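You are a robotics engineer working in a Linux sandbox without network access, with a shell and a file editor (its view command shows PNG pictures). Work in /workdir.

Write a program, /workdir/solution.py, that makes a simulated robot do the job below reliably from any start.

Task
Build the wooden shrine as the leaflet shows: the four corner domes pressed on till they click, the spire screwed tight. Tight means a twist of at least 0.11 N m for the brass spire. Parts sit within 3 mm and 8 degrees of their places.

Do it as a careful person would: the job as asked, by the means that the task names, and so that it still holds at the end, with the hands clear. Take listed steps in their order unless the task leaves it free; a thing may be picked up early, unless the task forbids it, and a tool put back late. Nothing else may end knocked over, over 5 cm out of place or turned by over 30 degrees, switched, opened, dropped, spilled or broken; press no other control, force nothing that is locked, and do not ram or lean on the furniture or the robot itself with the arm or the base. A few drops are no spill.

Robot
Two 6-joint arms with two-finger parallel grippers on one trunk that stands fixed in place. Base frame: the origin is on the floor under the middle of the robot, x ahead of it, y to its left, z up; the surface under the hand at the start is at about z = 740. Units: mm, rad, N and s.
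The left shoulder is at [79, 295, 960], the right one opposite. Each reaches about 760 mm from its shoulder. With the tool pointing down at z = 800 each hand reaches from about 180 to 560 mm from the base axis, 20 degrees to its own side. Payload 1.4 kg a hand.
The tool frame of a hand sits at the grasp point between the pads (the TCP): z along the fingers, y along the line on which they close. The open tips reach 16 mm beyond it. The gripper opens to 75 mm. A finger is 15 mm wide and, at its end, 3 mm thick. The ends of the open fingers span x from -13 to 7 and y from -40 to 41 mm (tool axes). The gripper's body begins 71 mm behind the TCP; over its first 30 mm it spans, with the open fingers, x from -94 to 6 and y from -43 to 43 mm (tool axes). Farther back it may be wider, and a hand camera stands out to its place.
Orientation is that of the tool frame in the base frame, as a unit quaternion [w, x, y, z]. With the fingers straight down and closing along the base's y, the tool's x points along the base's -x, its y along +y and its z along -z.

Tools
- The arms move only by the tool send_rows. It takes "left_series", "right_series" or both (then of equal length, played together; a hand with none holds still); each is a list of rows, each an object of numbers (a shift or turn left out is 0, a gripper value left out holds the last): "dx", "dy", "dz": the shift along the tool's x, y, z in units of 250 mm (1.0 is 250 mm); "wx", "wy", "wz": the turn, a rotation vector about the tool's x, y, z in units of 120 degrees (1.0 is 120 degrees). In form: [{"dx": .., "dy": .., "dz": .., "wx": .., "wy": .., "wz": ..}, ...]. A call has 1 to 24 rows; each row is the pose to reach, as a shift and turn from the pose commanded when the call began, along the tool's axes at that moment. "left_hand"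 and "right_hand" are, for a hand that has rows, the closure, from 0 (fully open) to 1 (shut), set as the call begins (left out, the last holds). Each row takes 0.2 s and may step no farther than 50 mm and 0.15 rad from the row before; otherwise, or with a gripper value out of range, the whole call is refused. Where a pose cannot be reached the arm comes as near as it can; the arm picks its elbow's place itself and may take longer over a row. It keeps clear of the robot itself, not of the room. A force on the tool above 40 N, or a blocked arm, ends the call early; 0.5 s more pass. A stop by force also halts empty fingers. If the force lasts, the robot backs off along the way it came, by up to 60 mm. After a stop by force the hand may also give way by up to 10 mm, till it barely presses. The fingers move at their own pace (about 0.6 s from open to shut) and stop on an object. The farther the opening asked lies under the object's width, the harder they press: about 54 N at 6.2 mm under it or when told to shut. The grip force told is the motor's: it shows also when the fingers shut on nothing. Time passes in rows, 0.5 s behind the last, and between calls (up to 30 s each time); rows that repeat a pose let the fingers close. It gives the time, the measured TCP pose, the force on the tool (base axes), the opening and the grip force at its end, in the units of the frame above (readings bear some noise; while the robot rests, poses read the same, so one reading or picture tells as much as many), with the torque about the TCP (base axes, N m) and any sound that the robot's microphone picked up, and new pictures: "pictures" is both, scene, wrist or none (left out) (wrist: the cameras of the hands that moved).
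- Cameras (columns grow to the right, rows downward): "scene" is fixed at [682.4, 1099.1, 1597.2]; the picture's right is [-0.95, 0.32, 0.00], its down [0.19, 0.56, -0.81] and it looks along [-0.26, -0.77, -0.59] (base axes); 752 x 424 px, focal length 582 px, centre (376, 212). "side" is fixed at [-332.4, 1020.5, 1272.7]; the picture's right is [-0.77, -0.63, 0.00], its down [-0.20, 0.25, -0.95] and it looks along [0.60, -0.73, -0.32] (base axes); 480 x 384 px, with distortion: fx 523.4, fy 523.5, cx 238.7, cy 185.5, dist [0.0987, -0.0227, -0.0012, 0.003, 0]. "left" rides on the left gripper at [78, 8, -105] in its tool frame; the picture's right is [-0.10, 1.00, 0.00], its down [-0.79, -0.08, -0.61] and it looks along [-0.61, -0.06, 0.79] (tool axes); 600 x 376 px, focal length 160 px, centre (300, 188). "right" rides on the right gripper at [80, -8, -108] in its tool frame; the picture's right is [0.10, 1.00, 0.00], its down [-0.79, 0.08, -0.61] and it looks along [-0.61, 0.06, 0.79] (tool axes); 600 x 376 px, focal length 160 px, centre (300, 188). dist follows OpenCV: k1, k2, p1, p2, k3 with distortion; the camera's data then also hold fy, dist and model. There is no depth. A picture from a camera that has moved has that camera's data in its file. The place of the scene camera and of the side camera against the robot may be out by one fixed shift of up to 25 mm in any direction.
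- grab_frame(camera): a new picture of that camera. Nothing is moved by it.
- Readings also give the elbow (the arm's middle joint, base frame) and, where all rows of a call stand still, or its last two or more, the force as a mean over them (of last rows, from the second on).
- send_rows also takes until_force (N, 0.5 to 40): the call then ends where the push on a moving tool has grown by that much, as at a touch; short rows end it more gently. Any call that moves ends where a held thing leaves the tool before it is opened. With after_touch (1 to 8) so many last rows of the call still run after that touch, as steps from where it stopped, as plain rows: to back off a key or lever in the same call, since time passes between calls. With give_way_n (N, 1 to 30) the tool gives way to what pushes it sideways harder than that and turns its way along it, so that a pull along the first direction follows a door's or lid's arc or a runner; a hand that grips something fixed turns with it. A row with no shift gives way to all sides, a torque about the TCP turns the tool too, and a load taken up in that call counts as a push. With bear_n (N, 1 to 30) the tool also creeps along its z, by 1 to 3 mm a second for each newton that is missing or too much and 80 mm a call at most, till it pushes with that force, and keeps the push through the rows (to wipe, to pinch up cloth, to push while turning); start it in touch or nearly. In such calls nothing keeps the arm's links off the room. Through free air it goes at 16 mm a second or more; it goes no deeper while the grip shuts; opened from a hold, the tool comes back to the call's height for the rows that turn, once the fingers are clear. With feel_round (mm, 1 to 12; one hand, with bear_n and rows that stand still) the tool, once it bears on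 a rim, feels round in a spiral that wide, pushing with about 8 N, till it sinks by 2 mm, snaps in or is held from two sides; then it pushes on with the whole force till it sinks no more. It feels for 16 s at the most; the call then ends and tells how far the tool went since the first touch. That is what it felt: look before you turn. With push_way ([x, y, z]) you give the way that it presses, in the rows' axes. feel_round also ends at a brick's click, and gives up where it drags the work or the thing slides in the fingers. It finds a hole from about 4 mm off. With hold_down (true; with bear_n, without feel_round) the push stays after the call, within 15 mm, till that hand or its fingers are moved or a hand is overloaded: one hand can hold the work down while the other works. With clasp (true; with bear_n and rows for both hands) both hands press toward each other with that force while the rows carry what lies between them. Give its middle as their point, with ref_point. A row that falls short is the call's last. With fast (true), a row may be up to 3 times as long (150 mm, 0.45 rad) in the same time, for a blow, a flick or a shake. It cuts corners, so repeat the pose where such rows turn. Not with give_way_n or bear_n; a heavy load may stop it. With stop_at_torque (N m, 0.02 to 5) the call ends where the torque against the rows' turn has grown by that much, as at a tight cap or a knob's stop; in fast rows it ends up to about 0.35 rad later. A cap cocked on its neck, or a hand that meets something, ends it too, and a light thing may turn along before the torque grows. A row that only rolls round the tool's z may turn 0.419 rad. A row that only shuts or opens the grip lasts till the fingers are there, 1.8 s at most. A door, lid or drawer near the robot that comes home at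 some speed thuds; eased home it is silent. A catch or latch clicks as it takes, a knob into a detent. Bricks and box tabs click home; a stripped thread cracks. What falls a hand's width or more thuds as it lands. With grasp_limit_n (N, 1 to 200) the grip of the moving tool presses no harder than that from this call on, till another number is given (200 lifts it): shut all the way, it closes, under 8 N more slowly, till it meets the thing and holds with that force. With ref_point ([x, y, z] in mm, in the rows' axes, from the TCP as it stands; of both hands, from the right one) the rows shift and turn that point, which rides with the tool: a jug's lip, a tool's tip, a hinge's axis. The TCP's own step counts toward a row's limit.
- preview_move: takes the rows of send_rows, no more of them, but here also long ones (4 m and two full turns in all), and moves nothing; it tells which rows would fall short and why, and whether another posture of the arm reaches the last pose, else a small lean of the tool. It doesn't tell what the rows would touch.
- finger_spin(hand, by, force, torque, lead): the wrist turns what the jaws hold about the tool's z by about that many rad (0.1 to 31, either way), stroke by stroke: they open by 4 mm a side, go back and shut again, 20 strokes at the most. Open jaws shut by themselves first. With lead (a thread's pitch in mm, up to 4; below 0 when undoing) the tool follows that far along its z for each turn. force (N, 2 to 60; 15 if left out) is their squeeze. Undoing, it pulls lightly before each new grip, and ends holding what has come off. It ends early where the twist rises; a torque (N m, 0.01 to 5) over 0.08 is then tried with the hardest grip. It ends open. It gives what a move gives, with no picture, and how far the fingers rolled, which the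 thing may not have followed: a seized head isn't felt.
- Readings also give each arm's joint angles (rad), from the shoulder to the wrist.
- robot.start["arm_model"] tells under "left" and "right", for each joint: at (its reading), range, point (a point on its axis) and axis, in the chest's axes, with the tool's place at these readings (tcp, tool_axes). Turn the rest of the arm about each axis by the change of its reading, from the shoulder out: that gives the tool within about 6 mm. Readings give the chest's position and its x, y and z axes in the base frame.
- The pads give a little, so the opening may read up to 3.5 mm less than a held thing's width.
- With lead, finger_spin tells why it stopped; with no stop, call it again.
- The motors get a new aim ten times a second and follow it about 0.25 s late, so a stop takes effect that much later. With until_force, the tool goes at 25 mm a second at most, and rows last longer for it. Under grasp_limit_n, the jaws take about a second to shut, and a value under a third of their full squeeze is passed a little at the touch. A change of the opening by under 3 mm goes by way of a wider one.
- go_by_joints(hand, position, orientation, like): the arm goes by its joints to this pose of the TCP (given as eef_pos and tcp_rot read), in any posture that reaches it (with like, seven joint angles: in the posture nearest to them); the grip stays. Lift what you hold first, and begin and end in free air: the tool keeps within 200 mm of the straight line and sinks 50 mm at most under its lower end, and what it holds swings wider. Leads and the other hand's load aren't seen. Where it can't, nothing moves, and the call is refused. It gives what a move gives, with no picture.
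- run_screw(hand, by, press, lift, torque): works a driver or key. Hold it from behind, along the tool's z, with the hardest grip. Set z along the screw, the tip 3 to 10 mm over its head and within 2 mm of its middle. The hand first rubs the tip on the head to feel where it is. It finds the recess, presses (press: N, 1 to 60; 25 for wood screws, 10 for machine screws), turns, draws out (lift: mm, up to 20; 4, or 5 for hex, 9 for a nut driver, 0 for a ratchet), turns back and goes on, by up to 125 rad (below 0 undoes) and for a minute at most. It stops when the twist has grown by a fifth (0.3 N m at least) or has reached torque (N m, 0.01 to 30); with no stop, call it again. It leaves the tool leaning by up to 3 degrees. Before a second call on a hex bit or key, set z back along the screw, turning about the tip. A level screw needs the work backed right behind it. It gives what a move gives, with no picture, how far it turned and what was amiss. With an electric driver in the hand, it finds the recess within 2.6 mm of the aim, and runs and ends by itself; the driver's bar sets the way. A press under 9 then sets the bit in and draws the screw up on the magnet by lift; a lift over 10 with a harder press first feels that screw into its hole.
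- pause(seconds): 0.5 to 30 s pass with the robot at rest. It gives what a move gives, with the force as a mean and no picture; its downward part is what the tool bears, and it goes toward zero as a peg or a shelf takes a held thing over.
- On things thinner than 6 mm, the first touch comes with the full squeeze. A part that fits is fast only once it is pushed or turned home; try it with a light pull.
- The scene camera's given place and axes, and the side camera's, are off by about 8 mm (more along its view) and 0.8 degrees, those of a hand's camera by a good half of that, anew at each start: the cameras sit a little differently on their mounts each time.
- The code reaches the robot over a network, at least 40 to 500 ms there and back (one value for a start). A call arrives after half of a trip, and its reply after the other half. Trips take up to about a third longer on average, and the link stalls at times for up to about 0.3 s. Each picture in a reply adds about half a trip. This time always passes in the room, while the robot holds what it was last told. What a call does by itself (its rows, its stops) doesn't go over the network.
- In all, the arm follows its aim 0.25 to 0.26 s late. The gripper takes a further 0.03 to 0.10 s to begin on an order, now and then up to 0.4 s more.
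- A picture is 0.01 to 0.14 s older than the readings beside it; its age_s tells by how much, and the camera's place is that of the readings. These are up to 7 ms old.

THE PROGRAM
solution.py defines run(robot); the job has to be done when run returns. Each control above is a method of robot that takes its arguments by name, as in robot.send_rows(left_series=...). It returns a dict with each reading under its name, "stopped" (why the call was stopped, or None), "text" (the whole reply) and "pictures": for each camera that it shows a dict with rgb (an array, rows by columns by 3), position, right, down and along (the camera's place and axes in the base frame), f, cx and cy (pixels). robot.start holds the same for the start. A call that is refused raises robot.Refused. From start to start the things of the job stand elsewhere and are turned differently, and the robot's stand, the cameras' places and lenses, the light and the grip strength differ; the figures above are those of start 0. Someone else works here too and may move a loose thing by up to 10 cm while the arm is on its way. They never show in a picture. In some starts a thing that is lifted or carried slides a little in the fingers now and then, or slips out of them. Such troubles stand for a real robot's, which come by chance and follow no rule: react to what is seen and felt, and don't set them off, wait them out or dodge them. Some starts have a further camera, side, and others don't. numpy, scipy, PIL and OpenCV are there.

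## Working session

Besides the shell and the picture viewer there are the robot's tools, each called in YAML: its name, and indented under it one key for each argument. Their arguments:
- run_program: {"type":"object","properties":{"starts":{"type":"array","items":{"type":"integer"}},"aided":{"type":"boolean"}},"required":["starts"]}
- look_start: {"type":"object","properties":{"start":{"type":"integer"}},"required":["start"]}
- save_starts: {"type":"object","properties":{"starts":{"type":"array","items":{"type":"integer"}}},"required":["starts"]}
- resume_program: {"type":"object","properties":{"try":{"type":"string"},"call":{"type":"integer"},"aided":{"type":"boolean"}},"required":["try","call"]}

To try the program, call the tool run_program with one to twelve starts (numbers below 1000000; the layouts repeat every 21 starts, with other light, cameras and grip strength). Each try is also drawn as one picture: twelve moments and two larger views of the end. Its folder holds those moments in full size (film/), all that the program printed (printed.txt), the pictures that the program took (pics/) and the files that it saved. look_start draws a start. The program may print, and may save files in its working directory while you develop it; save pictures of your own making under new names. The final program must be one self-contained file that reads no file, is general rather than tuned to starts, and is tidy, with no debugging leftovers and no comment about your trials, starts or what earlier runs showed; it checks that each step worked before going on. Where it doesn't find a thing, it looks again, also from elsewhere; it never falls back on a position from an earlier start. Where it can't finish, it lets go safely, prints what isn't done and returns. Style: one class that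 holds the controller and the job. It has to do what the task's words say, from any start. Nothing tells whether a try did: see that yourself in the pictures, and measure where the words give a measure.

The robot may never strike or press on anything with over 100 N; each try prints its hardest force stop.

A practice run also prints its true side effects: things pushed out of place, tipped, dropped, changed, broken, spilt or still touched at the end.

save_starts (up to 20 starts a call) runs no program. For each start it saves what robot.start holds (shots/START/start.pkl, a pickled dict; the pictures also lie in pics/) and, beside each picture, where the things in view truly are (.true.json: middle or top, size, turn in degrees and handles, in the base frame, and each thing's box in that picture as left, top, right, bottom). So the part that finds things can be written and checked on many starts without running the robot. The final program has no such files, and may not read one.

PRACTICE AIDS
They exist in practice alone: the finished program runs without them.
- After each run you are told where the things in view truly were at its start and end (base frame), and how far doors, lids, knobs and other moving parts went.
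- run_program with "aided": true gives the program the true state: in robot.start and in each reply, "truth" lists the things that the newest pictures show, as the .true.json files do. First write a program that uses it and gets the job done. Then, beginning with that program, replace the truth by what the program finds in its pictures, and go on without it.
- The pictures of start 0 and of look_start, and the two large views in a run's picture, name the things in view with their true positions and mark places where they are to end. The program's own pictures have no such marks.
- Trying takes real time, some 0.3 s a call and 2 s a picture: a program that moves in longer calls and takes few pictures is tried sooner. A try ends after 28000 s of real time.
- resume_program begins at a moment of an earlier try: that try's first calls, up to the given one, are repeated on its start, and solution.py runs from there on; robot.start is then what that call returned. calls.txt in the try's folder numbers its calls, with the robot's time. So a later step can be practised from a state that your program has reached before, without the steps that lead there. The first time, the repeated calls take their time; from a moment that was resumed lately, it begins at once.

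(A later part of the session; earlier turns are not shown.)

```bash
cd /workdir/dev; cat src/a_geometry.py src/b_parts.py
```

```text
"""Builds the wooden shrine with two soft arms and their hand cameras.

The outlines of the known parts are fitted to each picture. One Kalman filter keeps the poses of
the parts together with the errors of the arms, so every look also calibrates the robot. A planner
picks the hand, the grasp and any stops on the way for each part, and every step is checked.
Units are mm, rad and N. A part's origin is the middle of its foot, and its x points to the back.
"""
from itertools import product
from types import SimpleNamespace

import cv2
import numpy as np
from scipy.sparse.csgraph import dijkstra
from scipy.spatial.transform import Rotation

X, Y, Z = np.eye(3)
DEG = np.pi / 180


def record(**fields):
    """A bundle of named values that equals only itself."""
    return SimpleNamespace(identity=object(), **fields)


# Rigid motions. Most of these also work on stacks.

def norm(v):
    return np.linalg.norm(v, axis=-1)


def unit(v):
    return v / np.maximum(norm(v), 1e-9)[..., None]


def ramp(value, zero, one):
    return np.clip((value - zero) / (one - zero), 0, 1)


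def pose(shift=(0, 0, 0), spin=(0, 0, 0)):
    shift, spin = np.broadcast_arrays(np.asarray(shift, float), np.asarray(spin, float))
    matrix = np.zeros(shift.shape[:-1] + (4, 4))
    turn = Rotation.from_rotvec(spin.reshape(-1, 3).copy()).as_matrix()
    matrix[..., :3, :3] = turn.reshape(shift.shape + (3,))
    matrix[..., :3, 3] = shift
    matrix[..., 3, 3] = 1
    return matrix


def about(axis, angle):
    return pose(spin=np.multiply.outer(angle, axis))


def twist(matrix):
    return np.r_[matrix[:3, 3], Rotation.from_matrix(matrix[:3, :3]).as_rotvec()]


def inverse(matrix):
    return np.linalg.inv(matrix)


def moved(matrix, points):
    """The points under each of the given poses."""
    points = np.asarray(points, float)
    flat = points.reshape(-1, 3) @ matrix[..., :3, :3].swapaxes(-1, -2) + matrix[..., None, :3, 3]
    return flat.reshape(matrix.shape[:-2] + points.shape)


def adjoint(matrix):
    """Carries a small motion (shift, spin) from a frame into that frame's parent."""
    result = np.zeros((6, 6))
    result[:3, :3] = result[3:, 3:] = matrix[:3, :3]
    result[:3, 3:] = np.cross(matrix[:3, 3], matrix[:3, :3].T).T
    return result


DOWN = about(Y, np.pi)


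# Shapes: unions of convex slabs, each spanned between two rings of points.

GROUND, DARK, LIGHT, BRASS, RED, PAPER, HOLE, GRIPPER = range(8)


def rect(z, half_x, half_y, x=0, y=0):
    return np.array([[x + a * half_x, y + b * half_y, z] for a, b in ((1, 1), (-1, 1), (-1, -1), (1, -1))], float)


def circle(z, radius, x=0, y=0):
    angle = np.arange(16) * np.pi / 8
    return np.c_[np.cos(angle), np.sin(angle), 0 * angle] * radius * 1.006 + [x, y, z]


def loft(material, *rings):
    return [(material, a, b) for a, b in zip(rings, rings[1:])]


def box(material, bottom, top, *outline):
    return loft(material, rect(bottom, *outline), rect(top, *outline))


def lathe(material, *profile):
    return loft(material, *[circle(z, radius) for z, radius in profile])


def tapered(*profile):
    return loft(BRASS, *[rect(z, half, half) for z, half in profile])


def corners(slabs):
    return np.array([np.r_[a, b] for _, a, b in slabs])


def side_normals(a, b):
    normals = unit(np.cross(np.roll(b, -1, 0) - a, b - np.roll(a, -1, 0)))
    middle = (a + b).mean(0) / 2
    up = unit(np.cross(a[1] - a[0], a[2] - a[1]))
    return normals * np.sign(((a - middle) * normals).sum(1))[:, None], up * np.sign(up @ (middle - a[0]))


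def solid(slabs):
    """A shape that rays can be cast at."""
    planes = []
    for _, a, b in slabs:
        sides, up = side_normals(a, b)
        faces = np.r_[np.c_[sides, (sides * a).sum(1)], [np.r_[-up, -up @ a[0]], np.r_[up, up @ b[0]]]]
        planes.append(np.resize(faces, (18, 4)))
    hulls = [np.r_[a, b] for _, a, b in slabs]
    points = np.concatenate(hulls)
    middle = (points.min(0) + points.max(0)) / 2
    return record(planes=np.array(planes), hulls=hulls, materials=np.array([slab[0] for slab in slabs]),
                  centres=np.array([hull.mean(0) for hull in hulls]), points=points,
                  radii=np.array([norm(hull - hull.mean(0)).max() for hull in hulls]),
                  middle=middle, radius=norm(points - middle).max())


def shape(slabs, holes=(), spacing=2.5):
    """A solid with samples along all edges that can show as its outline or as the rim of a hole."""
    samples = []

    def edge(start, end, first, second, material):
        length = norm(end - start)
        count = max(1, round(length / spacing))
        if length > 0.8:
            for share in (np.arange(count) + 0.5) / count:
                samples.append([*(start + (end - start) * share), *((end - start) / count), *first, *second, material])

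    for material, a, b in slabs:
        sides, up = side_normals(a, b)
        for i in range(len(a)):
            edge(a[i - 1], a[i], sides[i - 1], -up, material)
            edge(b[i - 1], b[i], sides[i - 1], up, material)
            edge(a[i], b[i], sides[i], sides[i - 1], material)
    for ring in holes:
        for start, end in zip(ring, np.roll(ring, -1, 0)):
            edge(start, end, Z, unit(np.cross(end - start, Z)), HOLE)
    samples = np.array(samples)
    result = solid(slabs)
    result.edges = record(point=samples[:, :3], run=samples[:, 3:6], first=samples[:, 6:9],
                          second=samples[:, 9:12], material=samples[:, 12].astype(int))
    return result


def cast(bodies, origin, rays):
    """Distance along unit rays to the nearest of some (solid, pose) pairs, and the material met."""
    distance, material = np.full(len(rays), np.inf), np.full(len(rays), GROUND)
    for body, place in bodies:
        start, ways = (origin - place[:3, 3]) @ place[:3, :3], rays @ place[:3, :3]
        offsets = body.centres - start
        ray, slab = np.nonzero((offsets ** 2).sum(1) - (ways @ offsets.T) ** 2 < body.radii ** 2)
        if len(ray):
            slope = np.einsum('nmi,ni->nm', body.planes[slab, :, :3], ways[ray])
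            slope[np.abs(slope) < 1e-9] = 1e-9
            crossing = (body.planes[..., 3] - body.planes[..., :3] @ start)[slab] / slope
            enter = np.where(slope < 0, crossing, -np.inf).max(1)
            leave = np.where(slope > 0, crossing, np.inf).min(1)
            hits = np.nonzero((enter > 0) & (enter < np.minimum(leave, distance[ray])))[0]
            hits = hits[np.argsort(-enter[hits])]
            distance[ray[hits]], material[ray[hits]] = enter[hits], body.materials[slab[hits]]
    return distance, material


def gaps(movers, blocks, limit):
    """For each set of moving blocks, its least distance to the fixed ones (by separating axes)."""
    result = np.full(len(movers), float(limit))
    low, high = movers.min(2)[:, :, None], movers.max(2)[:, :, None]
    near = ((low < blocks.max(1) + limit) & (high > blocks.min(1) - limit)).all(-1)
    case, mover, block = np.nonzero(near)
    first, second = np.triu_indices(12, 1)
    for start in range(0, len(case), 1000):
        chunk = slice(start, start + 1000)
        a, b = movers[case[chunk], mover[chunk]], blocks[block[chunk]]
        runs = np.concatenate([c[:, [1, 3, 4, 5, 6, 7]] - c[:, [0, 0, 0, 1, 2, 3]] for c in (a, b)], 1)
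        axes = unit(np.cross(runs[:, first], runs[:, second]) + 1e-6).swapaxes(1, 2)
        a, b = a @ axes, b @ axes
        np.minimum.at(result, case[chunk], np.maximum(a.min(1) - b.max(1), b.min(1) - a.max(1)).max(1))
    return result


# The arm as built. Poses are taken from its shoulder, angles in the order of its six joints.

LINKS = np.array([[0, 0, 0], [20, 0, 0], [0, 0, 264], [245, 0, 60], [0, 0, -74], [0, 0, 0]], float)
AXES = np.array([Z, Y, Y, Y, X, Z])
FLANGE = pose((-44, 0, -166.3)) @ DOWN
LIMITS = np.array([[-2.0, -1.0, -1.23, -3.106, -1.535, -2.059], [2.0, 2.059, 1.483, -0.035, 1.535, 2.059]])
LINK_WEIGHTS = np.array([0, 14.4, 9.6, 4.6, 3.9, 6.9])
LINK_MIDDLES = np.array([[0, 0, 0], [0, 0, 132], [122, 0, 30], [50, 0, -59], [0, 0, 0], [-10, 0, -65]], float)
PAD, EYE = np.array([1.0, 0, 10]), np.array([79, 0, -106])
FOREARM = corners(box(GRIPPER, 25, 95, 125, 38, 155))
WRIST = corners(box(GRIPPER, -105, 30, 62, 36, 28))
RAIL = box(GRIPPER, -88, -58, 51, 46, -44)
PALM = (box(GRIPPER, -101, -70, 50, 43, -44) + box(GRIPPER, -200, -101, 33, 33, -44)
        + box(GRIPPER, -128, -108, 42, 8, 30) + box(GRIPPER, -132, -98, 17, 22, 85))


def fingers(opening):
    def ring(z, back, thickness, side):
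        return rect(z, (7 - back) / 2, thickness / 2, (7 + back) / 2, side * (opening + thickness) / 2)

    return [slab for side in (1, -1) for slab in loft(
        GRIPPER, ring(16, -3, 3, side), ring(-31, -51, 17.5, side))
        + loft(GRIPPER, ring(-31, -90, 17.5, side), ring(-70, -92, 33, side))]


def link_frames(angles):
    frames = [np.eye(4)]
    for i in range(6):
        frames.append(frames[-1] @ pose(LINKS[i], np.multiply.outer(angles[..., i], AXES[i])))
    return frames[1:] + [frames[-1] @ FLANGE]


def joint_angles(tool):
    """Inverse kinematics. A pose out of reach gives an elbow angle beyond its limit."""
    wrist = tool @ inverse(FLANGE)
    swing = np.arctan2(wrist[..., 1, 3], wrist[..., 0, 3])
    wrist = about(Z, -swing) @ wrist
    pitch = np.arctan2(wrist[..., 0, 2], wrist[..., 2, 2])
    out = wrist[..., 0, 3] - LINKS[1, 0] - LINKS[4, 2] * np.sin(pitch)
    up = wrist[..., 2, 3] - LINKS[4, 2] * np.cos(pitch)
    upper, fore = norm(LINKS[2:4])
    bend = np.arccos(np.clip((out ** 2 + up ** 2 - upper ** 2 - fore ** 2) / (2 * upper * fore), -1, 1))
    shoulder = np.arctan2(out, up) - np.arctan2(fore * np.sin(bend), upper + fore * np.cos(bend))
    elbow = bend - np.arctan2(LINKS[3, 0], LINKS[3, 2])
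    return np.stack([swing, shoulder, elbow, pitch - shoulder - elbow, np.arcsin(np.clip(-wrist[..., 1, 2], -1, 1)),
                     np.arctan2(wrist[..., 1, 0], wrist[..., 1, 1])], -1)


def joint_room(angles):
    return np.minimum(angles - LIMITS[0], LIMITS[1] - angles).min(-1)


def gravity_torques(angles):
    frames = link_frames(angles)[:6]
    middles = np.array([moved(frame, middle) for frame, middle in zip(frames, LINK_MIDDLES)])
    return np.array([frame[:3, :3] @ AXES[i] @ np.cross(Z, LINK_WEIGHTS[i:] @ (middles[i:] - frame[:3, 3]))
                     for i, frame in enumerate(frames)]) / 1000


# The kit.

TABLE = 740
BOARD_HALF, BOARD_HEIGHT = np.array([160, 400]), 9
TABLE_REACH = np.array([[-220, -605], [420, 590]])
ROOM = corners(box(GROUND, -60, 0, 450, 900, 230, 280) + box(GROUND, -60, 900, 900, 50, 0, -660))
UNSEEN_ROOM = corners(box(GROUND, 0, 2000, 900, 50, 0, -610) + box(GROUND, 0, 1030, 100, 900, 760))
BENCH = corners(box(GROUND, 800, 890, 150, 490, -15) + box(GROUND, 890, 1700, 45, 45))
ROUND = 24


def kind(name, material, body, blocks, symmetry=1, pinches=(), rests=()):
    """A sort of part. A pinch is (point, widths along x and y, cost); a rest is a way that can point down."""
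    grasps = []
    for number, (point, widths, cost) in enumerate(pinches):
        for step, lean in product(range(0, ROUND, 1 if symmetry == ROUND else 6), range(-180, 180, 10)):
            width = widths[step % 12 != 6]
            if width:
                hold = pose(point, Z * step * 15 * DEG) @ about(Y, -lean * DEG) @ DOWN @ pose(-PAD)
                spots = moved(inverse(hold), corners(blocks)) - EYE
                unseen = 12 * max((spots[..., 0] / spots[..., 2].clip(1)).max() - 0.05, 0) + 3 * ramp(norm(spots).min(), 85, 50)
                grasps.append((hold, width, cost + (min(unseen, 6) if name != 'roof' else 0),
                               (number, step % (ROUND // symmetry), lean)))
    if grasps and symmetry < ROUND:
        hands = {width: corners(PALM + fingers(width + 4)) for width in {grasp[1] for grasp in grasps}}
        room = gaps(np.array([moved(hold, hands[width]) for hold, width, _, _ in grasps]), corners(blocks), 2)
        grasps = [grasp for grasp, gap in zip(grasps, room) if gap > 1]
    holds, widths, costs, families = zip(*grasps) if grasps else ((), (), (), ())
    poses, feet = [], body.points if rests else corners(blocks)
    for down in (-Z, *rests):
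        rest = pose(spin=Rotation.align_vectors([-Z], [down])[0].as_rotvec())
        poses.append(pose(-np.r_[moved(rest, body.middle)[:2], moved(rest, feet)[..., 2].min()]) @ rest)
    return record(name=name, material=material, shape=body, blocks=corners(blocks), symmetry=symmetry, rests=poses,
                  holds=np.array(holds), widths=np.array(widths), costs=np.array(costs, float),
                  families=np.unique(families, axis=0, return_inverse=True)[1].ravel())


def turned_kind(name, profile, pinch_height, rests):
    radius = max(r for _, r in profile)
    blocks = tapered((0, radius), (pinch_height + 6, radius), profile[-1])
    return kind(name, BRASS, shape(lathe(BRASS, *profile), spacing=2), blocks,
                ROUND, [(Z * pinch_height, (2 * radius, 2 * radius), 0)], rests)


def plate_kind(name, half, height, spots):
    slabs = box(LIGHT, 0, height, 3, half)
    return kind(name, LIGHT, shape(slabs), slabs, 2, [((0, y, z), (6, 0), cost) for y, z, cost in spots], [X])


def tier_kind(name, a, b):
    body = shape(box(DARK, 0, 12, a - 1.4, b - 1.4) + box(DARK, 12, 13, a, b)
                 + loft(DARK, rect(13, a, b), rect(20, a - 6.2, b - 8.3)), [rect(20, 6.4, 6.4)], 2)
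    return kind(name, DARK, body, box(DARK, 0, 20, a, b), 2, [(Z * 12, (2 * a, 2 * b * (b < 33)), 0)], [Z])


POSTS = [(63, 58), (63, -58), (-31, 58), (-31, -58)]
RACKS = box(LIGHT, 9, 22, 13, 100, -30, -245.5) + box(LIGHT, 9, 22, 13, 112, 45, -245.5) \
    + box(LIGHT, 9, 25, 16, 96, 125, -295.5)
BOARD_SLABS = RACKS + box(GROUND, 0, BOARD_HEIGHT, *BOARD_HALF)
SHEET = loft(PAPER, rect(0, 1, 210), rect(262, 1, 210, 152))
ROOF_SLABS = box(LIGHT, 0, 12, 67, 78) + box(DARK, 12, 70, 6, 6)

BOARD = kind('board', LIGHT, shape(RACKS, spacing=4), BOARD_SLABS)
LEAFLET = kind('leaflet', PAPER, shape(SHEET, spacing=8), SHEET + box(PAPER, 0, 40, 80, 200, 110))
PLINTH = kind(
    'plinth', DARK,
    shape(box(DARK, 13, 34, 83.8, 81.8) + box(DARK, 9, 13, 88.6, 86.6),
          [rect(34, 6.7, 6.7, *post) for post in POSTS] + [rect(34, 3.3, 45.4, 63), rect(34, 20.5, 25.5, 18)]
          + [ring for y in (58, -58) for ring in (rect(34, 33.4, 3.3, 16, y), circle(34, 9.5, -66, y))], 3.5),
    box(DARK, 13, 34, 84, 82) + box(DARK, 0, 13, 89, 87))
ROOF = kind(
    'roof', LIGHT,
    shape(ROOF_SLABS + lathe(BRASS, (70, 2.5), (84, 2.5)),
          [circle(12, 4.5, x - 16, y) for x, y in POSTS] + [rect(12, 2.75, 29.4, -54)], 3),
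    ROOF_SLABS + box(BRASS, 70, 84, 3, 3), 1, [(Z * 42, (12, 12), 0), (Z * 58, (12, 12), 0.2)])
PILLAR = kind(
    'pillar', DARK,
    shape(box(DARK, 0, 12, 6.3, 6.3) + box(DARK, 12, 35, 11, 11) + box(DARK, 117.3, 127.3, 11, 11)
          + lathe(DARK, (35, 8.5), (41.5, 7.1), (48, 8.9), (101, 6.8), (104, 8.8), (108.6, 6.9), (117.3, 10.2))
          + lathe(BRASS, (127.3, 4), (148, 4))),
    box(DARK, 0, 127, 11, 11) + box(BRASS, 127, 148, 4, 4), 4, [(Z * 124.5, (22, 22), 0)], [X])
SEAT = kind(
    'seat', RED,
    shape(box(BRASS, 0, 18.2, 20, 25) + loft(RED, rect(18.2, 18, 23), rect(23, 18, 23), rect(26, 14, 19))),
    box(RED, 0, 26, 20, 25), 2, [(Z * 15, (40, 50), 0)], [X, Y, Z])
CREST = kind(
    'crest', BRASS,
    shape(loft(BRASS, *[rect(z, 2.5, half) for z, half in ((0, 29), (13, 29), (24, 22), (32, 12), (35, 2))])),
    box(BRASS, 0, 35, 2.5, 29), 1, [(Z * 22, (5, 0), 0)], [X, -X])
SCREEN = plate_kind('back screen', 45, 112, [(y, z, abs(y) / 100) for y in (0, 32, -32) for z in (98, 82)])
RAILING = plate_kind('railing', 33, 48, [(0, 39, 0), (22, 39, 0.5), (-22, 39, 0.5)])
LAMP = turned_kind('lamp', [(0, 9), (8.2, 9), (11, 3.9), (17.2, 5.3), (23.6, 3.9), (28.2, 10.4), (36.5, 10.5)],
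                   30, [X - 0.04 * Z, Z])
DOME = turned_kind('dome', [(0, 10.8), (6, 10.8), (10.8, 11.7), (16.5, 10.4), (23, 2.5), (26, 2.9), (30.7, 0.3)],
                   12, [X - 0.08 * Z])
SPIRE = turned_kind('spire', [(0, 12), (2, 12), (5, 8), (9.8, 12.8), (19, 13), (26, 6.8), (27, 8.5), (31.5, 3.7),
                              (42, 0.5)], 13, [X - 0.06 * Z])
TIERS = [tier_kind('large tier', 28.5, 40), tier_kind('middle tier', 23, 32), tier_kind('small tier', 17.5, 24)]

# The leaflet's steps: part, what it goes on, its place there, how deep it goes in, and its slot in the racks.
STEPS = (
    [(SEAT, PLINTH, pose((18, 0, 28)), 6, None), (SCREEN, PLINTH, pose((63, 0, 24)), 10, (45, -300, 12))]
    + [(RAILING, PLINTH, pose((16, y, 24), Z * np.pi / 2), 10, (-30, slot, 12)) for y, slot in ((58, -191), (-58, -299))]
    + [(LAMP, PLINTH, pose((-66, y, 31)), 3, None) for y in (58, -58)]
    + [(PILLAR, PLINTH, pose((x, y, 22)), 12, (125, -217 - 52 * i, 13)) for i, (x, y) in enumerate(POSTS)]
    + [(ROOF, PLINTH, pose((16, 0, 149)), 21, None)]
    + [(DOME, ROOF, pose((x - 16, y, 12)), 9, None) for x, y in POSTS]
    + [(tier, ROOF, pose(Z * z), 70 - z, None) for tier, z in zip(TIERS, (12, 32, 52))]
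    + [(SPIRE, ROOF, pose(Z * 75), 9, None), (CREST, ROOF, pose((-54, 0, 4)), 8, (45, -175, 14))])
STOCKED_RACKS = kind('board', LIGHT, shape(
    RACKS + [(material, *np.split(hull + slot, 2)) for sort, _, _, _, slot in STEPS if slot
             for material, hull in zip(sort.shape.materials, sort.shape.hulls)], spacing=6), BOARD_SLABS)
```

```bash
cd /workdir/dev; cat src/c_vision.py
```

```text
# Pictures. A view holds a picture, its colour maps, the camera's pose and the bodies known to be in it.

def project(view, spots):
    return spots[..., :2] / np.maximum(spots[..., 2:], 1) * view.focal + view.centre


def sight_lines(view, pixels):
    return unit(np.c_[(pixels - view.centre) / view.focal, np.ones(len(pixels))]) @ view.camera[:3, :3].T


def sample(image, pixels, mode=cv2.INTER_LINEAR):
    return cv2.remap(image, pixels.astype(np.float32), None, mode).astype(np.float32)


def colour_maps(rgb, ground):
    """How much each pixel looks like each material, given the colour of the bare table."""
    logs = np.log(cv2.GaussianBlur(rgb * (ground.mean() / ground).astype(np.float32), (0, 0), 0.7) + 5)
    red, yellow = logs[..., 0] - logs[..., 1], logs[..., 1] - logs[..., 2]
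    hue = np.degrees(np.arctan2(yellow, red))
    coloured = np.maximum(ramp(red, 0.06, 0.18), ramp(yellow, 0.18, 0.4))
    cushion = ramp(red, 0.6, 0.9) * ramp(hue, 15, 5)
    maps = {DARK: coloured * ramp(hue, 56, 40) * (1 - cushion), LIGHT: coloured * ramp(hue, 26, 40) * ramp(hue, 74, 64),
            BRASS: coloured * ramp(hue, 58, 68), RED: cushion, PAPER: ramp(yellow, -0.03, -0.12) * (1 - coloured)}
    return {material: (255 * share).astype(np.uint8) for material, share in maps.items()}


def outline(view, body, place, skip=None):
    """The edge samples of a body that show in a view, with their outward normals in the picture."""
    edges, relative = body.edges, inverse(view.camera) @ place
    spots = moved(relative, edges.point)
    pixels, sight = project(view, spots), unit(spots) @ relative[:3, :3]
    first, second = (sight * edges.first).sum(1), (sight * edges.second).sum(1)
    crease = (edges.material == LIGHT) & (first < 0) & (second < 0)
    keep = np.where(edges.material == HOLE, first < -0.2, (first * second < 0) | crease) & (spots[:, 2] > 20)
    keep &= (np.abs(pixels - view.centre) < view.centre - 5).all(1)
    spots, pixels, material, crease = spots[keep], pixels[keep], edges.material[keep], crease[keep]
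    hole, depth = material == HOLE, norm(spots)
    normals = np.cross(sight[keep], edges.run[keep])
    normals *= np.sign((normals * (edges.second[keep] + edges.first[keep] * ~hole[:, None])).sum(1))[:, None]
    normals = unit((normals @ relative[:3, :3].T)[:, :2])
    lengths = norm(project(view, spots + edges.run[keep] @ relative[:3, :3].T) - pixels)
    rays = sight_lines(view, np.concatenate([pixels + normals * offset for offset in (0.1, 1.5, -1.5)]))
    own = cast([(body, place)], view.camera[:3, 3], rays)
    other = cast([pair for index, pair in view.bodies.items() if index != skip], view.camera[:3, 3], rays)
    behind = np.where(own[0] < other[0], own[1], other[1]).reshape(3, -1)[1]
    own, other = own[0].reshape(3, -1) - depth, other[0].reshape(3, -1) - depth
    keep = np.where(hole | crease, own[0] > -2, (own[0] > 1) & (own[1] > 0)) & (other.min(0) > -6) & (other[0] > -1)
    alike, mirrors = (behind == material) | crease, (material == BRASS) & np.isin(behind, (DARK, LIGHT, RED))
    weight = np.minimum(lengths, 3) * np.where(alike, 0.3, 1)
    return record(spot=spots[keep], pixel=pixels[keep], normal=normals[keep], material=material[keep], relative=relative,
                  alike=alike[keep], mirrors=mirrors[keep], weight=weight[keep], crease=crease[keep])


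def likeness(view, edges, pixels):
    """For a row of pixels per edge sample, how much they look like that sample's material."""
    result = np.zeros(pixels.shape[:2], np.float32)
    for material in set(edges.material) - {HOLE}:
        result[edges.material == material] = sample(view.maps[material], pixels[edges.material == material]) / 255
    return result


def edge_hits(view, edges, reach):
    """Offsets and strengths of the brightness steps that lie across each edge sample."""
    offsets = np.arange(-np.ceil(reach) - 2.5, np.ceil(reach) + 2.6, 0.5)
    pixels = edges.pixel[:, None] + offsets[:, None] * edges.normal[:, None]
    along, image = edges.normal[:, None, ::-1] * [0.7, -0.7], view.rgb.astype(np.float32)
    profile = sum(sample(image, pixels + side * along, cv2.INTER_CUBIC) for side in (-1, 0, 1)) / 3
    steps, hole = profile[:, 2:] - profile[:, :-2], (edges.material == HOLE)[:, None]
    steps = np.where(hole, np.maximum(steps.sum(2), 0) / 1.7, norm(steps))
    before, peak, after = steps[:, 3:-5], steps[:, 4:-4], steps[:, 5:-3]
    colour = likeness(view, edges, pixels)
    inside, outside = np.maximum(colour[:, :-10], colour[:, 2:-8]), colour[:, 9:-1]
    fitting = np.where(hole, 1, np.where(edges.alike[:, None], inside, ramp(inside - outside * 0.75, 0, 0.5)))
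    fitting = np.maximum(fitting, 0.7 * edges.mirrors[:, None])
    strength = np.tanh(peak / (profile[:, 5:-5].mean(2) * 0.17 + 4)) ** 2 * fitting * (peak >= before) * (peak > after)
    shift = 0.25 * (before - after) / np.minimum(before - 2 * peak + after, -1e-6)
    return offsets[5:-5] + np.clip(shift, -0.25, 0.25), strength


def fit(views, body, start, spread, skip=None):
    """Moves a body from its expected pose, within a covariance, till its outline meets the pictures' edges.

    The score is the share of the outline that is met, the size its length in pixels; a wider search needs a
    higher score. A seventh unknown takes up the little by which all edges show too far out or in.
    """
    prior = np.eye(7) / 0.25 ** 2
    prior[:6, :6] = inverse(spread)
    state, reach = np.zeros(7), None
    while True:
        place = start @ pose(state[:3], state[3:6])
        seen = [(view, outline(view, body, place, skip)) for view in views]
        seen = [(view, edges) for view, edges in seen if len(edges.weight) > 3]
        if not seen:
            return record(place=start, score=0, size=0)
        rows = []
        for view, edges in seen:
            push = np.c_[edges.normal, -(edges.normal * edges.spot[:, :2]).sum(1) / edges.spot[:, 2]]
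            push = push * view.focal / edges.spot[:, 2:] @ edges.relative[:3, :3]
            rows.append(np.c_[push, np.cross(moved(inverse(edges.relative), edges.spot), push), np.ones(len(push))])
        rows, length = np.concatenate(rows), np.concatenate([edges.weight for _, edges in seen])
        if reach is None:
            reach = searched = np.clip(2.5 * np.sqrt((rows[:, :6] @ spread * rows[:, :6]).sum(1).max()), 2.5, 20)
        offsets, strength = map(np.concatenate, zip(*[edge_hits(view, edges, reach) for view, edges in seen]))
        step, each = np.r_[np.zeros(6), state[6]], np.arange(len(rows))
        state[6] = 0
        for blur in np.geomspace(reach * 0.8, max(reach * 0.2, 0.8), 6):
            match = strength / (1 + ((offsets - (rows @ step)[:, None]) / blur) ** 2) ** 2
            best = match.argmax(1)
            weighted = rows.T * match[each, best] * length / blur ** 2 * 2
            information = weighted @ rows
            step = np.linalg.solve(information + prior, weighted @ offsets[each, best] - prior @ state)
        state += step
        if reach <= 2.5:
            break
        reach = max(reach / 2.2, 2.5)
    length = length * np.concatenate([1 - 0.9 * edges.crease for _, edges in seen])
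    met = (strength * np.exp(-(offsets - (rows @ step)[:, None]) ** 2)).max(1)
    information = information[:6, :6] - np.outer(information[6, :6], information[6, :6]) / (information + prior)[6, 6]
    return record(place=start @ pose(state[:3], state[3:6]), change=state[:6], information=information,
                  score=met @ length / length.sum(), size=length.sum(), surprise=state @ prior @ state,
                  needed=0.4 + 0.25 * ramp(searched, 3, 15))


def sweep(views, body, place, reach, skip=None):
    """Slides a body over a grid and gives the pose at which its outline best parts its colour from the rest."""
    line = np.linspace(-reach, reach, 21)
    shifts = np.array(list(product(line, line, [0])))
    total, size = np.zeros(len(shifts)), 20
    for view in views:
        edges = outline(view, body, place, skip)
        if len(edges.weight):
            pixels = project(view, edges.spot[:, None] + shifts @ view.camera[:3, :3])
            across = (edges.normal * (1 + 0.06 * reach * view.focal / edges.spot[:, 2:]))[:, None]
            weight = edges.weight * (edges.material != HOLE)
            total += weight @ (likeness(view, edges, pixels - across) - likeness(view, edges, pixels + across))
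            size += weight.sum()
    return total.max() / size, pose(shifts[total.argmax()]) @ place


def spread_about(frame, shift, spin):
    """The covariance of a pose that is unsure by so many mm and degrees along the axes of a frame."""
    carry = adjoint(frame) * np.r_[np.broadcast_to(shift, 3), np.broadcast_to(spin, 3) * DEG]
    return carry @ carry.T


def level_spread(body, place, shift, spin):
    """The same about the body's middle, with the room's axes."""
    return spread_about(inverse(place) @ pose(moved(place, body.middle)), shift, spin)


def open_sight(view, height, skip=None):
    """A mask of the pixels through which a level plane is seen past all known bodies."""
    mask = np.full(view.rgb.shape[:2], 255, np.uint8)
    for index, (body, place) in view.bodies.items():
        relative = inverse(view.camera) @ place
        for hull in body.hulls if index != skip else ():
            spots = moved(relative, hull)
            if spots[:, 2].max() > 20 and moved(place, hull)[:, 2].max() > height:
                ring = cv2.convexHull(np.clip(project(view, spots), -2e4, 2e4).round().astype(np.int32))
                cv2.fillConvexPoly(mask, ring, 0)
    return cv2.erode(mask, np.ones((5, 5), np.uint8))


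def stains(views, materials, height, size, area, skip=None):
    """Places on a level plane where most views show a patch of these materials that no known body explains."""
    cell = size / 5
    grid = np.stack(np.meshgrid(*[np.arange(low, high, cell) for low, high in area.T], [height], indexing='ij'), -1)
    colour, weight = 0, 1e-3
    for view in views:
        spots = moved(inverse(view.camera), grid[:, :, 0])
        pixels = project(view, spots)
        share = sample(open_sight(view, height - 12, skip), pixels) / 255 * ramp(norm(spots), 650, 200)
        colour = colour + share * np.max([sample(view.maps[m], pixels) for m in materials], 0) / 255
        weight = weight + share
    colour = colour / (weight + 0.1)
    response = cv2.GaussianBlur(colour, (0, 0), 1.5) - cv2.GaussianBlur(colour, (0, 0), 6)
    peaks = np.argwhere((response == cv2.dilate(response, np.ones((7, 7), np.uint8))) & (response > 0.12))
    return [grid[i, j, 0] for i, j in sorted(peaks, key=lambda peak: -response[tuple(peak)])]
```

```bash
cd /workdir/dev; cat src/d_core.py
```

```text
# What the filter holds for an arm: each link's misplacement, the joints' sag and play, and the camera's mount.
LINK_ERRORS, SAG, BACKLASH, PLAY, MOUNT = slice(0, 36), slice(36, 42), slice(42, 48), slice(48, 54), slice(54, 60)
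PLAY_SPREAD = np.array([0.12, 0.035, 0.035, 0.05, 0.05, 0.05]) * DEG
ARM_SPREAD = np.concatenate(
    [np.r_[10, 4, 4, DEG, DEG, DEG]]
    + [np.r_[1.2, 1.2, 1.2, (0.25 + axis * offset) * DEG] for axis, offset in zip(AXES[1:], (1, 1, 3, 3, 3))]
    + [np.array([0.01, 0.05, 0.05, 0.5, 0.8, 0.8]) * DEG, np.full(6, 0.08 * DEG), PLAY_SPREAD,
       np.r_[4, 4, 9, np.full(3, 0.45 * DEG)]])
ROW_KEYS, ROW_UNITS = ('dx', 'dy', 'dz', 'wx', 'wy', 'wz'), np.repeat([250, 120 * DEG], 3)
TRAIL = np.array([0.14, 0.3, 0.22, 0.18, 0.24, 0.2]) * DEG
TUCKED = np.array([0, -0.15, -0.05, -0.15, 0, 0])
STANDOFF = pose(-50 * Z)
JAW_ROOM = 12
LEG_COST = 5


class ShrineBuilder:
    """The controller and the job. A step that goes wrong raises RuntimeError and is taken up again."""

    def __init__(self, robot):
        self.robot = robot
        self.things = []
        self.views = []
        self.sounds = []
        self.random = np.random.default_rng(0)
        self.arms = [self.new_arm('left', 1, 0), self.new_arm('right', -1, len(ARM_SPREAD))]
        self.plinth, self.board, self.leaflet = (self.new_thing(sort) for sort in (PLINTH, BOARD, LEAFLET))
        self.parts = [self.new_thing(step[0]) for step in STEPS]
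        self.roof = next(part for part in self.parts if part.kind is ROOF)
        self.steps = [record(kind=sort, base=self.roof if base is ROOF else self.plinth, goal=goal, depth=depth,
                             rise=depth + (22 if sort in TIERS else 10), part=None, done=False)
                      for sort, base, goal, depth, _ in STEPS]
        self.covariance = np.diag(np.r_[ARM_SPREAD, ARM_SPREAD, np.ones(6 * len(self.things))] ** 2)
        self.unknown_height = 190
        self.read(robot.start)
        for arm in self.arms:
            picture = robot.start['pictures'][arm.name]
            axes = np.transpose([picture[key] for key in ('right', 'down', 'along')])
            arm.aim = arm.reading
            arm.mount = inverse(arm.reading) @ pose(picture['position'], Rotation.from_matrix(axes).as_rotvec())

    @staticmethod
    def new_arm(name, side, index):
        return record(name=name, side=side, index=index, shoulder=pose((60, 300 * side, 960)), held=None,
                      errors=np.zeros(len(ARM_SPREAD)), settled=np.zeros(6), ground=None)

    def new_thing(self, sort):
        thing = record(index=2 * len(ARM_SPREAD) + 6 * len(self.things), kind=sort, parent=None, local=None,
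                       failures=0, last_seen=None)
        self.things.append(thing)
        return thing

    # Where things are.

    def chain(self, arm, angles):
        """The true pose of the tool at these joint readings, and how it hangs on the filter's state."""
        torques = gravity_torques(angles)
        leaning = np.tanh(torques / 0.05)
        angles = angles + arm.errors[SAG] * torques + arm.errors[BACKLASH] * leaning + arm.errors[PLAY]
        errors = arm.errors[LINK_ERRORS].reshape(6, 6)
        frame, links = arm.shoulder, []
        for link, joint in zip(pose(LINKS + errors[:, :3], errors[:, 3:]), pose(spin=AXES * angles[:, None])):
            links.append(adjoint(frame @ link))
            frame = frame @ link @ joint
        joints = np.transpose([link[:, 3:] @ axis for link, axis in zip(links, AXES)])
        slopes = np.zeros((6, len(self.covariance)))
        slopes[:, arm.index:arm.index + PLAY.stop] = np.hstack(links + [joints * torques, joints * leaning, joints])
        return frame @ FLANGE, slopes

    def tool(self, arm):
        return self.chain(arm, arm.angles)[0]

    def camera(self, arm, angles):
        place, slopes = self.chain(arm, angles)
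        place = place @ arm.mount @ pose(*arm.errors[MOUNT].reshape(2, 3))
        slopes[:, arm.index:][:, MOUNT] = adjoint(place)
        return place, slopes

    def locate(self, thing):
        if thing is None:
            return np.eye(4), np.zeros((6, len(self.covariance)))
        if thing in self.arms:
            return self.chain(thing, thing.angles)
        place, slopes = self.locate(thing.parent)
        place = place @ thing.local
        slopes[:, thing.index:thing.index + 6] = adjoint(place)
        return place, slopes

    def place(self, thing):
        return self.locate(thing)[0]

    def middle(self, thing):
        return moved(self.place(thing), thing.kind.shape.middle)

    def known(self):
        return [thing for thing in self.things if thing.local is not None]

    def assume(self, thing, parent, local, spread):
        """Starts the estimate of a thing afresh, as a pose on a hand, on another thing or in the room."""
        own = slice(thing.index, thing.index + 6)
        thing.parent, thing.local = parent, local
        self.covariance[own] = self.covariance[:, own] = 0
        self.covariance[own, own] = spread

    def doubt(self, thing, spread):
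        own = slice(thing.index, thing.index + 6)
        self.covariance[own, own] += spread

    def leeway(self, thing):
        """The ways in which a thing may have moved unseen: by sliding in the fingers, by a nudge, or in its socket."""
        if thing.parent in self.arms:
            rock = 3 if thing.kind.symmetry == ROUND else 0.7
            return spread_about(inverse(thing.local) @ pose(PAD), (4, 0.4, 4), (rock, 6, rock))
        if thing in (self.plinth, self.board, self.roof):
            return level_spread(thing.kind.shape, self.place(thing), (5, 5, 0.5), (0.4, 0.4, 2.5))
        return spread_about(np.eye(4), 3.5, 5) if thing.parent is None else spread_about(np.eye(4), (0.6, 0.6, 2), 1.2)

    def settle(self, arm, angles):
        """The joints' play is forgotten as the arm moves."""
        keep = np.exp(-norm(angles - arm.settled) / np.array([0.03, 0.15, 0.15, 0.15, 0.15, 0.15]))
        own = np.arange(arm.index + PLAY.start, arm.index + PLAY.stop)
        arm.settled = angles
        arm.errors[PLAY] *= keep
        self.covariance[own] *= keep[:, None]
        self.covariance[:, own] *= keep
        self.covariance[own, own] += (1 - keep ** 2) * PLAY_SPREAD ** 2

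    def refresh(self, view):
        """Brings a view's camera pose and bodies up to what is known now."""
        self.settle(view.arm, view.angles)
        view.camera = self.camera(view.arm, view.angles)[0]
        view.bodies = {thing.index: (thing.kind.shape, self.place(thing)) for thing in self.known()}
        view.bodies[view.arm.index] = (view.hand, self.chain(view.arm, view.angles)[0])
        return view

    def track(self, view, thing, guess=None, needed=0):
        """Fits a thing in a view and feeds the filter. Gives the fit's score, or None if too little of it shows."""
        self.refresh(view)
        body = thing.kind.shape
        place, slopes = self.locate(thing)
        slopes = adjoint(inverse(place)) @ (slopes - self.camera(view.arm, view.angles)[1])
        distance = norm(moved(place, body.middle) - view.camera[:3, 3])
        spread = slopes @ self.covariance @ slopes.T + spread_about(pose(body.middle), distance / 900, 0.12)
        start = place if guess is None else guess
        found = fit([view], body, start, spread, thing.index)
        if found.size < 25:
            return None
        if found.score < 0.6 or found.surprise > 20:
            leeway = self.leeway(thing)
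            other = fit([view], body, start, spread + leeway, thing.index)
            if other.size > 25 and other.score > max(other.needed, found.score + (0.12 if found.surprise < 30 else -0.02)):
                self.doubt(thing, leeway)
                found, spread = other, spread + leeway
        if found.score > max(needed, found.needed):
            change = twist(inverse(place) @ found.place)
            left = inverse(inverse(spread) + found.information) + np.diag(np.repeat([1, 1e-5], 3)) * (0.04 * norm(change)) ** 2
            gain = self.covariance @ slopes.T @ inverse(spread)
            self.covariance -= gain @ (spread - left) @ gain.T
            self.covariance = (self.covariance + self.covariance.T) / 2
            change = gain @ change
            for arm in self.arms:
                arm.errors += change[arm.index:arm.index + len(ARM_SPREAD)]
            for each in self.known():
                each.local = each.local @ pose(*change[each.index:each.index + 6].reshape(2, 3))
        return found.score

    def follow(self, view, thing):
        """Takes up the new place of a big thing if the view clearly shows that it has been shoved aside."""
        body = thing.kind.shape
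        guess = max((sweep([view], body, thing.local @ about(Z, yaw * DEG), 105, thing.index) for yaw in (0, -12, 12)),
                    key=lambda trial: trial[0])[1]
        found = fit([view], body, guess, level_spread(body, guess, (10, 10, 2), (0.7, 0.7, 6)), thing.index)
        if found.score < 0.68 or found.size < 300:
            return None
        self.assume(thing, None, found.place, level_spread(body, found.place, (5, 5, 2), (0.7, 0.7, 2)))
        return self.track(view, thing)

    # Looking.

    def snap(self, arm):
        reply = self.robot.grab_frame(camera=arm.name)
        self.read(reply)
        picture = reply['pictures'][arm.name]
        view = self.refresh(record(arm=arm, angles=arm.angles, rgb=np.asarray(picture['rgb']), focal=picture['f'],
                                   centre=np.array([picture['cx'], picture['cy']]) - 0.5,
                                   hand=solid(RAIL + fingers(arm.opening - 2) + fingers(arm.opening + 4))))
        pixels = np.mgrid[4:view.rgb.shape[1]:12, 4:view.rgb.shape[0]:12].reshape(2, -1).T
        rays, eye = sight_lines(view, pixels), view.camera[:3, 3]
        spots = eye + rays * (eye[2] - TABLE) / np.maximum(-rays[:, 2:], 1e-3)
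        bare = np.isinf(cast(view.bodies.values(), eye, rays)[0]) & self.on_table(spots)
        if bare.sum() > 60 or arm.ground is None:
            colours = cv2.blur(view.rgb, (5, 5))[pixels[bare, 1], pixels[bare, 0]] + 1.0
            arm.ground = np.median(colours / colours[:, 1:2], 0)
        view.maps = colour_maps(view.rgb, arm.ground)
        return view

    def look(self, arm, *things):
        """Takes a picture, updates the big things and the given ones, and gives the scores of the latter."""
        view = self.snap(arm)
        scores = {}
        for thing in (self.plinth, self.board, self.roof, *things):
            if thing.local is not None and thing.index not in scores:
                self.doubt(thing, self.leeway(thing) * (0.07 if thing in things else 0.02) ** 2)
                if thing in things or norm(self.middle(thing) - view.camera[:3, 3]) < 520:
                    score = self.track(view, thing)
                    if thing in (self.plinth, self.roof) and thing.parent is None and (score or 1) < 0.35:
                        score = self.follow(view, thing) or score
                    scores[thing.index] = score
        self.views = self.views[-45:] + [self.refresh(view)]
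        return [scores[thing.index] for thing in things]

    def on_table(self, spots, margin=0):
        if self.board.local is None:
            return (np.abs(spots[..., :2] - [500, -50]) < [250, 480]).all(-1)
        spots = moved(inverse(self.board.local), spots)[..., :2]
        return ((spots > TABLE_REACH[0] + margin) & (spots < TABLE_REACH[1] - margin)).all(-1)

    def beyond_board(self, spots):
        return (np.abs(moved(inverse(self.board.local), spots)[..., :2]) - BOARD_HALF).max(-1)

    # Moving.

    def read(self, reply):
        for arm in self.arms:
            spin = Rotation.from_quat(np.roll(reply[arm.name + '_tcp_rot'], -1)).as_rotvec()
            arm.reading = pose(reply[arm.name + '_eef_pos'], spin)
            arm.angles = joint_angles(inverse(arm.shoulder) @ arm.reading)
            arm.opening = reply[arm.name + '_opening']
            arm.torque = np.array(reply[arm.name + '_torque'])
        self.sounds += [line for line in reply['text'].splitlines() if line.startswith('heard')]

    def send(self, arm, aims, opening=None, **options):
        """Sends the arm through poses given as it reads them."""
        if opening is not None:
            options[arm.name + '_hand'] = float(np.clip(1 - opening / 75, 0, 1))
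        for start in range(0, len(aims), 24):
            chunk = aims[start:start + 24]
            rows = [dict(zip(ROW_KEYS, (twist(inverse(arm.aim) @ aim) / ROW_UNITS).tolist())) for aim in chunk]
            try:
                reply = self.robot.send_rows(**{arm.name + '_series': rows}, **options)
            except self.robot.Refused as refusal:
                raise RuntimeError(f'a move was refused: {refusal}') from refusal
            self.read(reply)
            arm.aim = arm.reading if reply['stopped'] else chunk[-1]
            if reply['stopped']:
                raise RuntimeError(reply['stopped'])
        return reply

    def grip(self, arm, opening, force=200):
        self.send(arm, [arm.aim] * 2, opening, grasp_limit_n=force)

    def glide(self, arm, aim, pace=12):
        """Takes the aim along a straight line, by so many mm a row."""
        way = twist(inverse(arm.aim) @ aim)
        count = int(max(norm(way[:3]) / pace, norm(way[3:]) / 0.1)) + 1
        shares = np.arange(1, count + 1)[:, None] / count
        self.send(arm, arm.aim @ pose(way[:3] * shares, way[3:] * shares))

    def readings_for(self, arm, tool):
        """The pose that the arm reads when its tool truly is at the given one."""
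        reading = arm.shoulder @ link_frames(self.angles_for(arm, tool))[-1]
        for _ in range(3):
            reading = reading @ inverse(self.chain(arm, joint_angles(inverse(arm.shoulder) @ reading))[0]) @ tool
        return reading

    def steer(self, arm, tool, point=PAD, within=1.4, tries=3):
        """Goes straight to a pose, leading each joint by its friction, till a point on the tool is where it should be."""
        wanted = self.readings_for(arm, tool)
        angles = joint_angles(inverse(arm.shoulder) @ wanted)
        for _ in range(tries):
            miss = twist(pose(-point) @ inverse(arm.reading) @ wanted @ pose(point))
            if norm(arm.reading[:3, :3] @ miss[:3] * [1, 1, 0.6]) < within and norm(miss[3:]) < 0.7 * within * DEG:
                break
            if norm(miss[:3]) > 5:
                lead = TRAIL * np.tanh((angles - arm.angles) / TRAIL)
                self.glide(arm, pose(self.droop(arm) * Z) @ arm.shoulder @ link_frames(angles + lead)[-1])
            else:
                self.glide(arm, arm.aim @ pose(point + miss[:3], 0.7 * miss[3:]) @ pose(-point))

    def droop(self, arm):
        return 3 * (arm.held is self.roof)

    @staticmethod
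    def rough_model(arm):
        """The shoulder's true pose and the offsets of the joints, which is all that planning needs."""
        errors = arm.errors[LINK_ERRORS].reshape(6, 6)
        return arm.shoulder @ pose(errors[0, :3], errors[0, 3:]), np.r_[0, (errors[1:, 3:] * AXES[1:]).sum(1)]

    def angles_for(self, arm, tools):
        shoulder, offsets = self.rough_model(arm)
        return joint_angles(inverse(shoulder) @ tools) - offsets

    def arm_blocks(self, arm, angles, opening):
        """The blocks that the arm and its load fill, for each of some postures."""
        shoulder, offsets = self.rough_model(arm)
        frames = [shoulder @ frame for frame in link_frames(angles + offsets)]
        jaws = corners(fingers(0))
        apart = np.multiply.outer(np.broadcast_to(opening, len(angles)), Y / 2)
        blocks = [moved(frames[2], FOREARM), moved(frames[3], WRIST), moved(frames[6], corners(PALM)),
                  moved(frames[6] @ pose(apart), jaws[:2]), moved(frames[6] @ pose(-apart), jaws[2:])]
        if arm.held:
            blocks.append(moved(frames[6] @ arm.held.local, arm.held.kind.blocks))
        return np.concatenate(blocks, 1)

    def obstacles(self, *skipped):
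        blocks = [BENCH] + [moved(self.place(thing), thing.kind.blocks) for thing in self.known()
                            if thing not in skipped and thing.parent not in self.arms]
        blocks.append(UNSEEN_ROOM if self.leaflet.local is None else moved(self.board.local, ROOM))
        if self.unknown_height:
            blocks.append(corners(box(GROUND, 0, TABLE + self.unknown_height, 400, 900, 600)))
        return np.concatenate(blocks)

    def route(self, arm, goal, opening):
        """Postures that lead to the goal with room to spare, by way of raised or drawn-in ones if need be."""
        other = self.arms[arm is self.arms[0]]
        blocks = np.concatenate([self.obstacles(), self.arm_blocks(other, other.angles[None], other.opening)[0]])
        ends = np.array([arm.angles, goal])
        bodies = self.arm_blocks(arm, ends, opening)
        room = gaps(bodies, blocks, 40)
        checked = {}

        def free(a, b):
            key = a.tobytes() + b.tobytes()
            if key not in checked:
                path = self.arm_blocks(arm, np.linspace(a, b, int(np.abs(b - a).max() / 0.03) + 2), opening)
                away = [norm(path - body).max((1, 2)) for body in bodies]
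                need = np.min([gap - 0.3 * abs(gap) - 1 + 0.12 * way for gap, way in zip(room, away)], 0)
                checked[key] = (gaps(path, blocks, 25) >= np.minimum(need, 22)).all()
            return checked[key]

        def stops(angles):
            tucked = np.r_[angles[0], TUCKED[1:5], angles[5]]
            raised = joint_angles(pose(np.outer([30, 70, 120, 180], Z)) @ link_frames(angles)[-1])
            options = [angles, *raised[joint_room(raised) > 0.05]]
            return options + [start + (tucked - start) * share for start in options[::2] for share in (0.2, 0.5, 1, 1.3)]

        paths = [np.array([ends[0], a, b, ends[1]]) for a in stops(ends[0]) for b in stops(ends[1])]
        for path in sorted(paths, key=lambda path: norm(np.diff(path, axis=0) * [2, 2, 2, 1, 1, 1]).sum()):
            if joint_room(path[1:]).min() > 0 and free(*path[:2]) and free(*path[2:]) and free(*path[1:3]):
                return path
        raise RuntimeError('no free way for the arm')

    def swing(self, arm, goal, opening=None):
        path = self.route(arm, goal, max(arm.opening, opening or 0))
        if norm(arm.aim[:3, 3] - arm.reading[:3, 3]) < 25:
            path[0] = joint_angles(inverse(arm.shoulder) @ arm.aim)
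        fine = np.concatenate([np.linspace(a, b, 200) for a, b in zip(path, path[1:])])
        tools = link_frames(fine)[-1]
        ways = inverse(tools[:-1]) @ tools[1:]
        rows = np.maximum(norm(ways[:, :3, 3]) / 45, Rotation.from_matrix(ways[:, :3, :3]).magnitude() / 0.135)
        rows /= np.minimum(0.3 + 0.6 * np.minimum(np.cumsum(rows), rows.sum() - np.cumsum(rows)), 1)
        clock = np.r_[0, np.cumsum(rows)]
        ticks = np.linspace(0, clock[-1], int(clock[-1]) + 2)[1:]
        angles = np.transpose([np.interp(ticks, clock, joint) for joint in fine.T])
        self.send(arm, arm.shoulder @ link_frames(angles)[-1], opening)

    def park(self, arm):
        rest = TUCKED + [0.3 * arm.side, 0, 0, 0, 0, 0]
        if norm(arm.angles - rest) > 0.1:
            self.swing(arm, rest)

    def within_reach(self, arm, tool):
        """The pose itself, or else the same with the least lean about the pads that the arm can reach."""
        pad = moved(tool, PAD)
        axis = unit(np.cross(pad - arm.shoulder[:3, 3], Z))
        tools = pose(pad, np.outer(np.arange(16) * DEG, axis)) @ pose(-pad) @ tool
        return tools[np.minimum(joint_room(self.angles_for(arm, tools)), 0.05).argmax()]

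    def travel(self, arm, tool, opening=None):
        self.park(self.arms[arm is self.arms[0]])
        self.swing(arm, joint_angles(inverse(arm.shoulder) @ self.readings_for(arm, self.within_reach(arm, tool))), opening)

    def face(self, point, distance, way, thing=None, only=None, roll=None):
        """Brings a free hand's camera to where it sees a point, as nearly from the given way as it can."""
        sight = np.array([-0.17, 0, 0.985])
        yaws, leans, reaches = np.array(list(product(range(-180, 180, 15), range(-10, 80, 10), (1, 1.2, 1.5, 2)))).T
        turns = pose(point, np.outer(yaws * DEG, Z)) @ about(Y, -leans * DEG) @ DOWN
        bodies = [(each.kind.shape, self.place(each)) for each in self.known() if each is not thing]
        back = -turns[:, :3, :3] @ sight
        hidden = sum(np.isfinite(cast(bodies, point + shift, back)[0]) for shift in 10 * np.array([X, Y, -X, -Y]))
        options = []
        for arm in [only] if only else [arm for arm in self.arms if not arm.held]:
            tools = turns @ pose(-arm.mount[:3, 3] - np.outer(reaches * distance, sight))
            angles = self.angles_for(arm, tools)
            costs = 3 * norm(back - unit(np.asarray(way))) + 3 * reaches + 0.7 * hidden + 0.25 * norm(angles - arm.angles)
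            costs += 0 if roll is None else 2 * np.abs(angles[:, 5] - roll)
            best = np.argsort(costs)
            best = best[joint_room(angles[best]) > 0.1][:200]
            if len(best):
                clear = gaps(self.arm_blocks(arm, angles[best], 75), self.obstacles(), 30) > 20
                options += [(costs[i], arm, tools[i]) for i in best[clear][:1]]
        if not options:
            raise RuntimeError('no place to look from')
        _, arm, tool = min(options, key=lambda option: option[0])
        self.travel(arm, tool, 75)
        return arm
```

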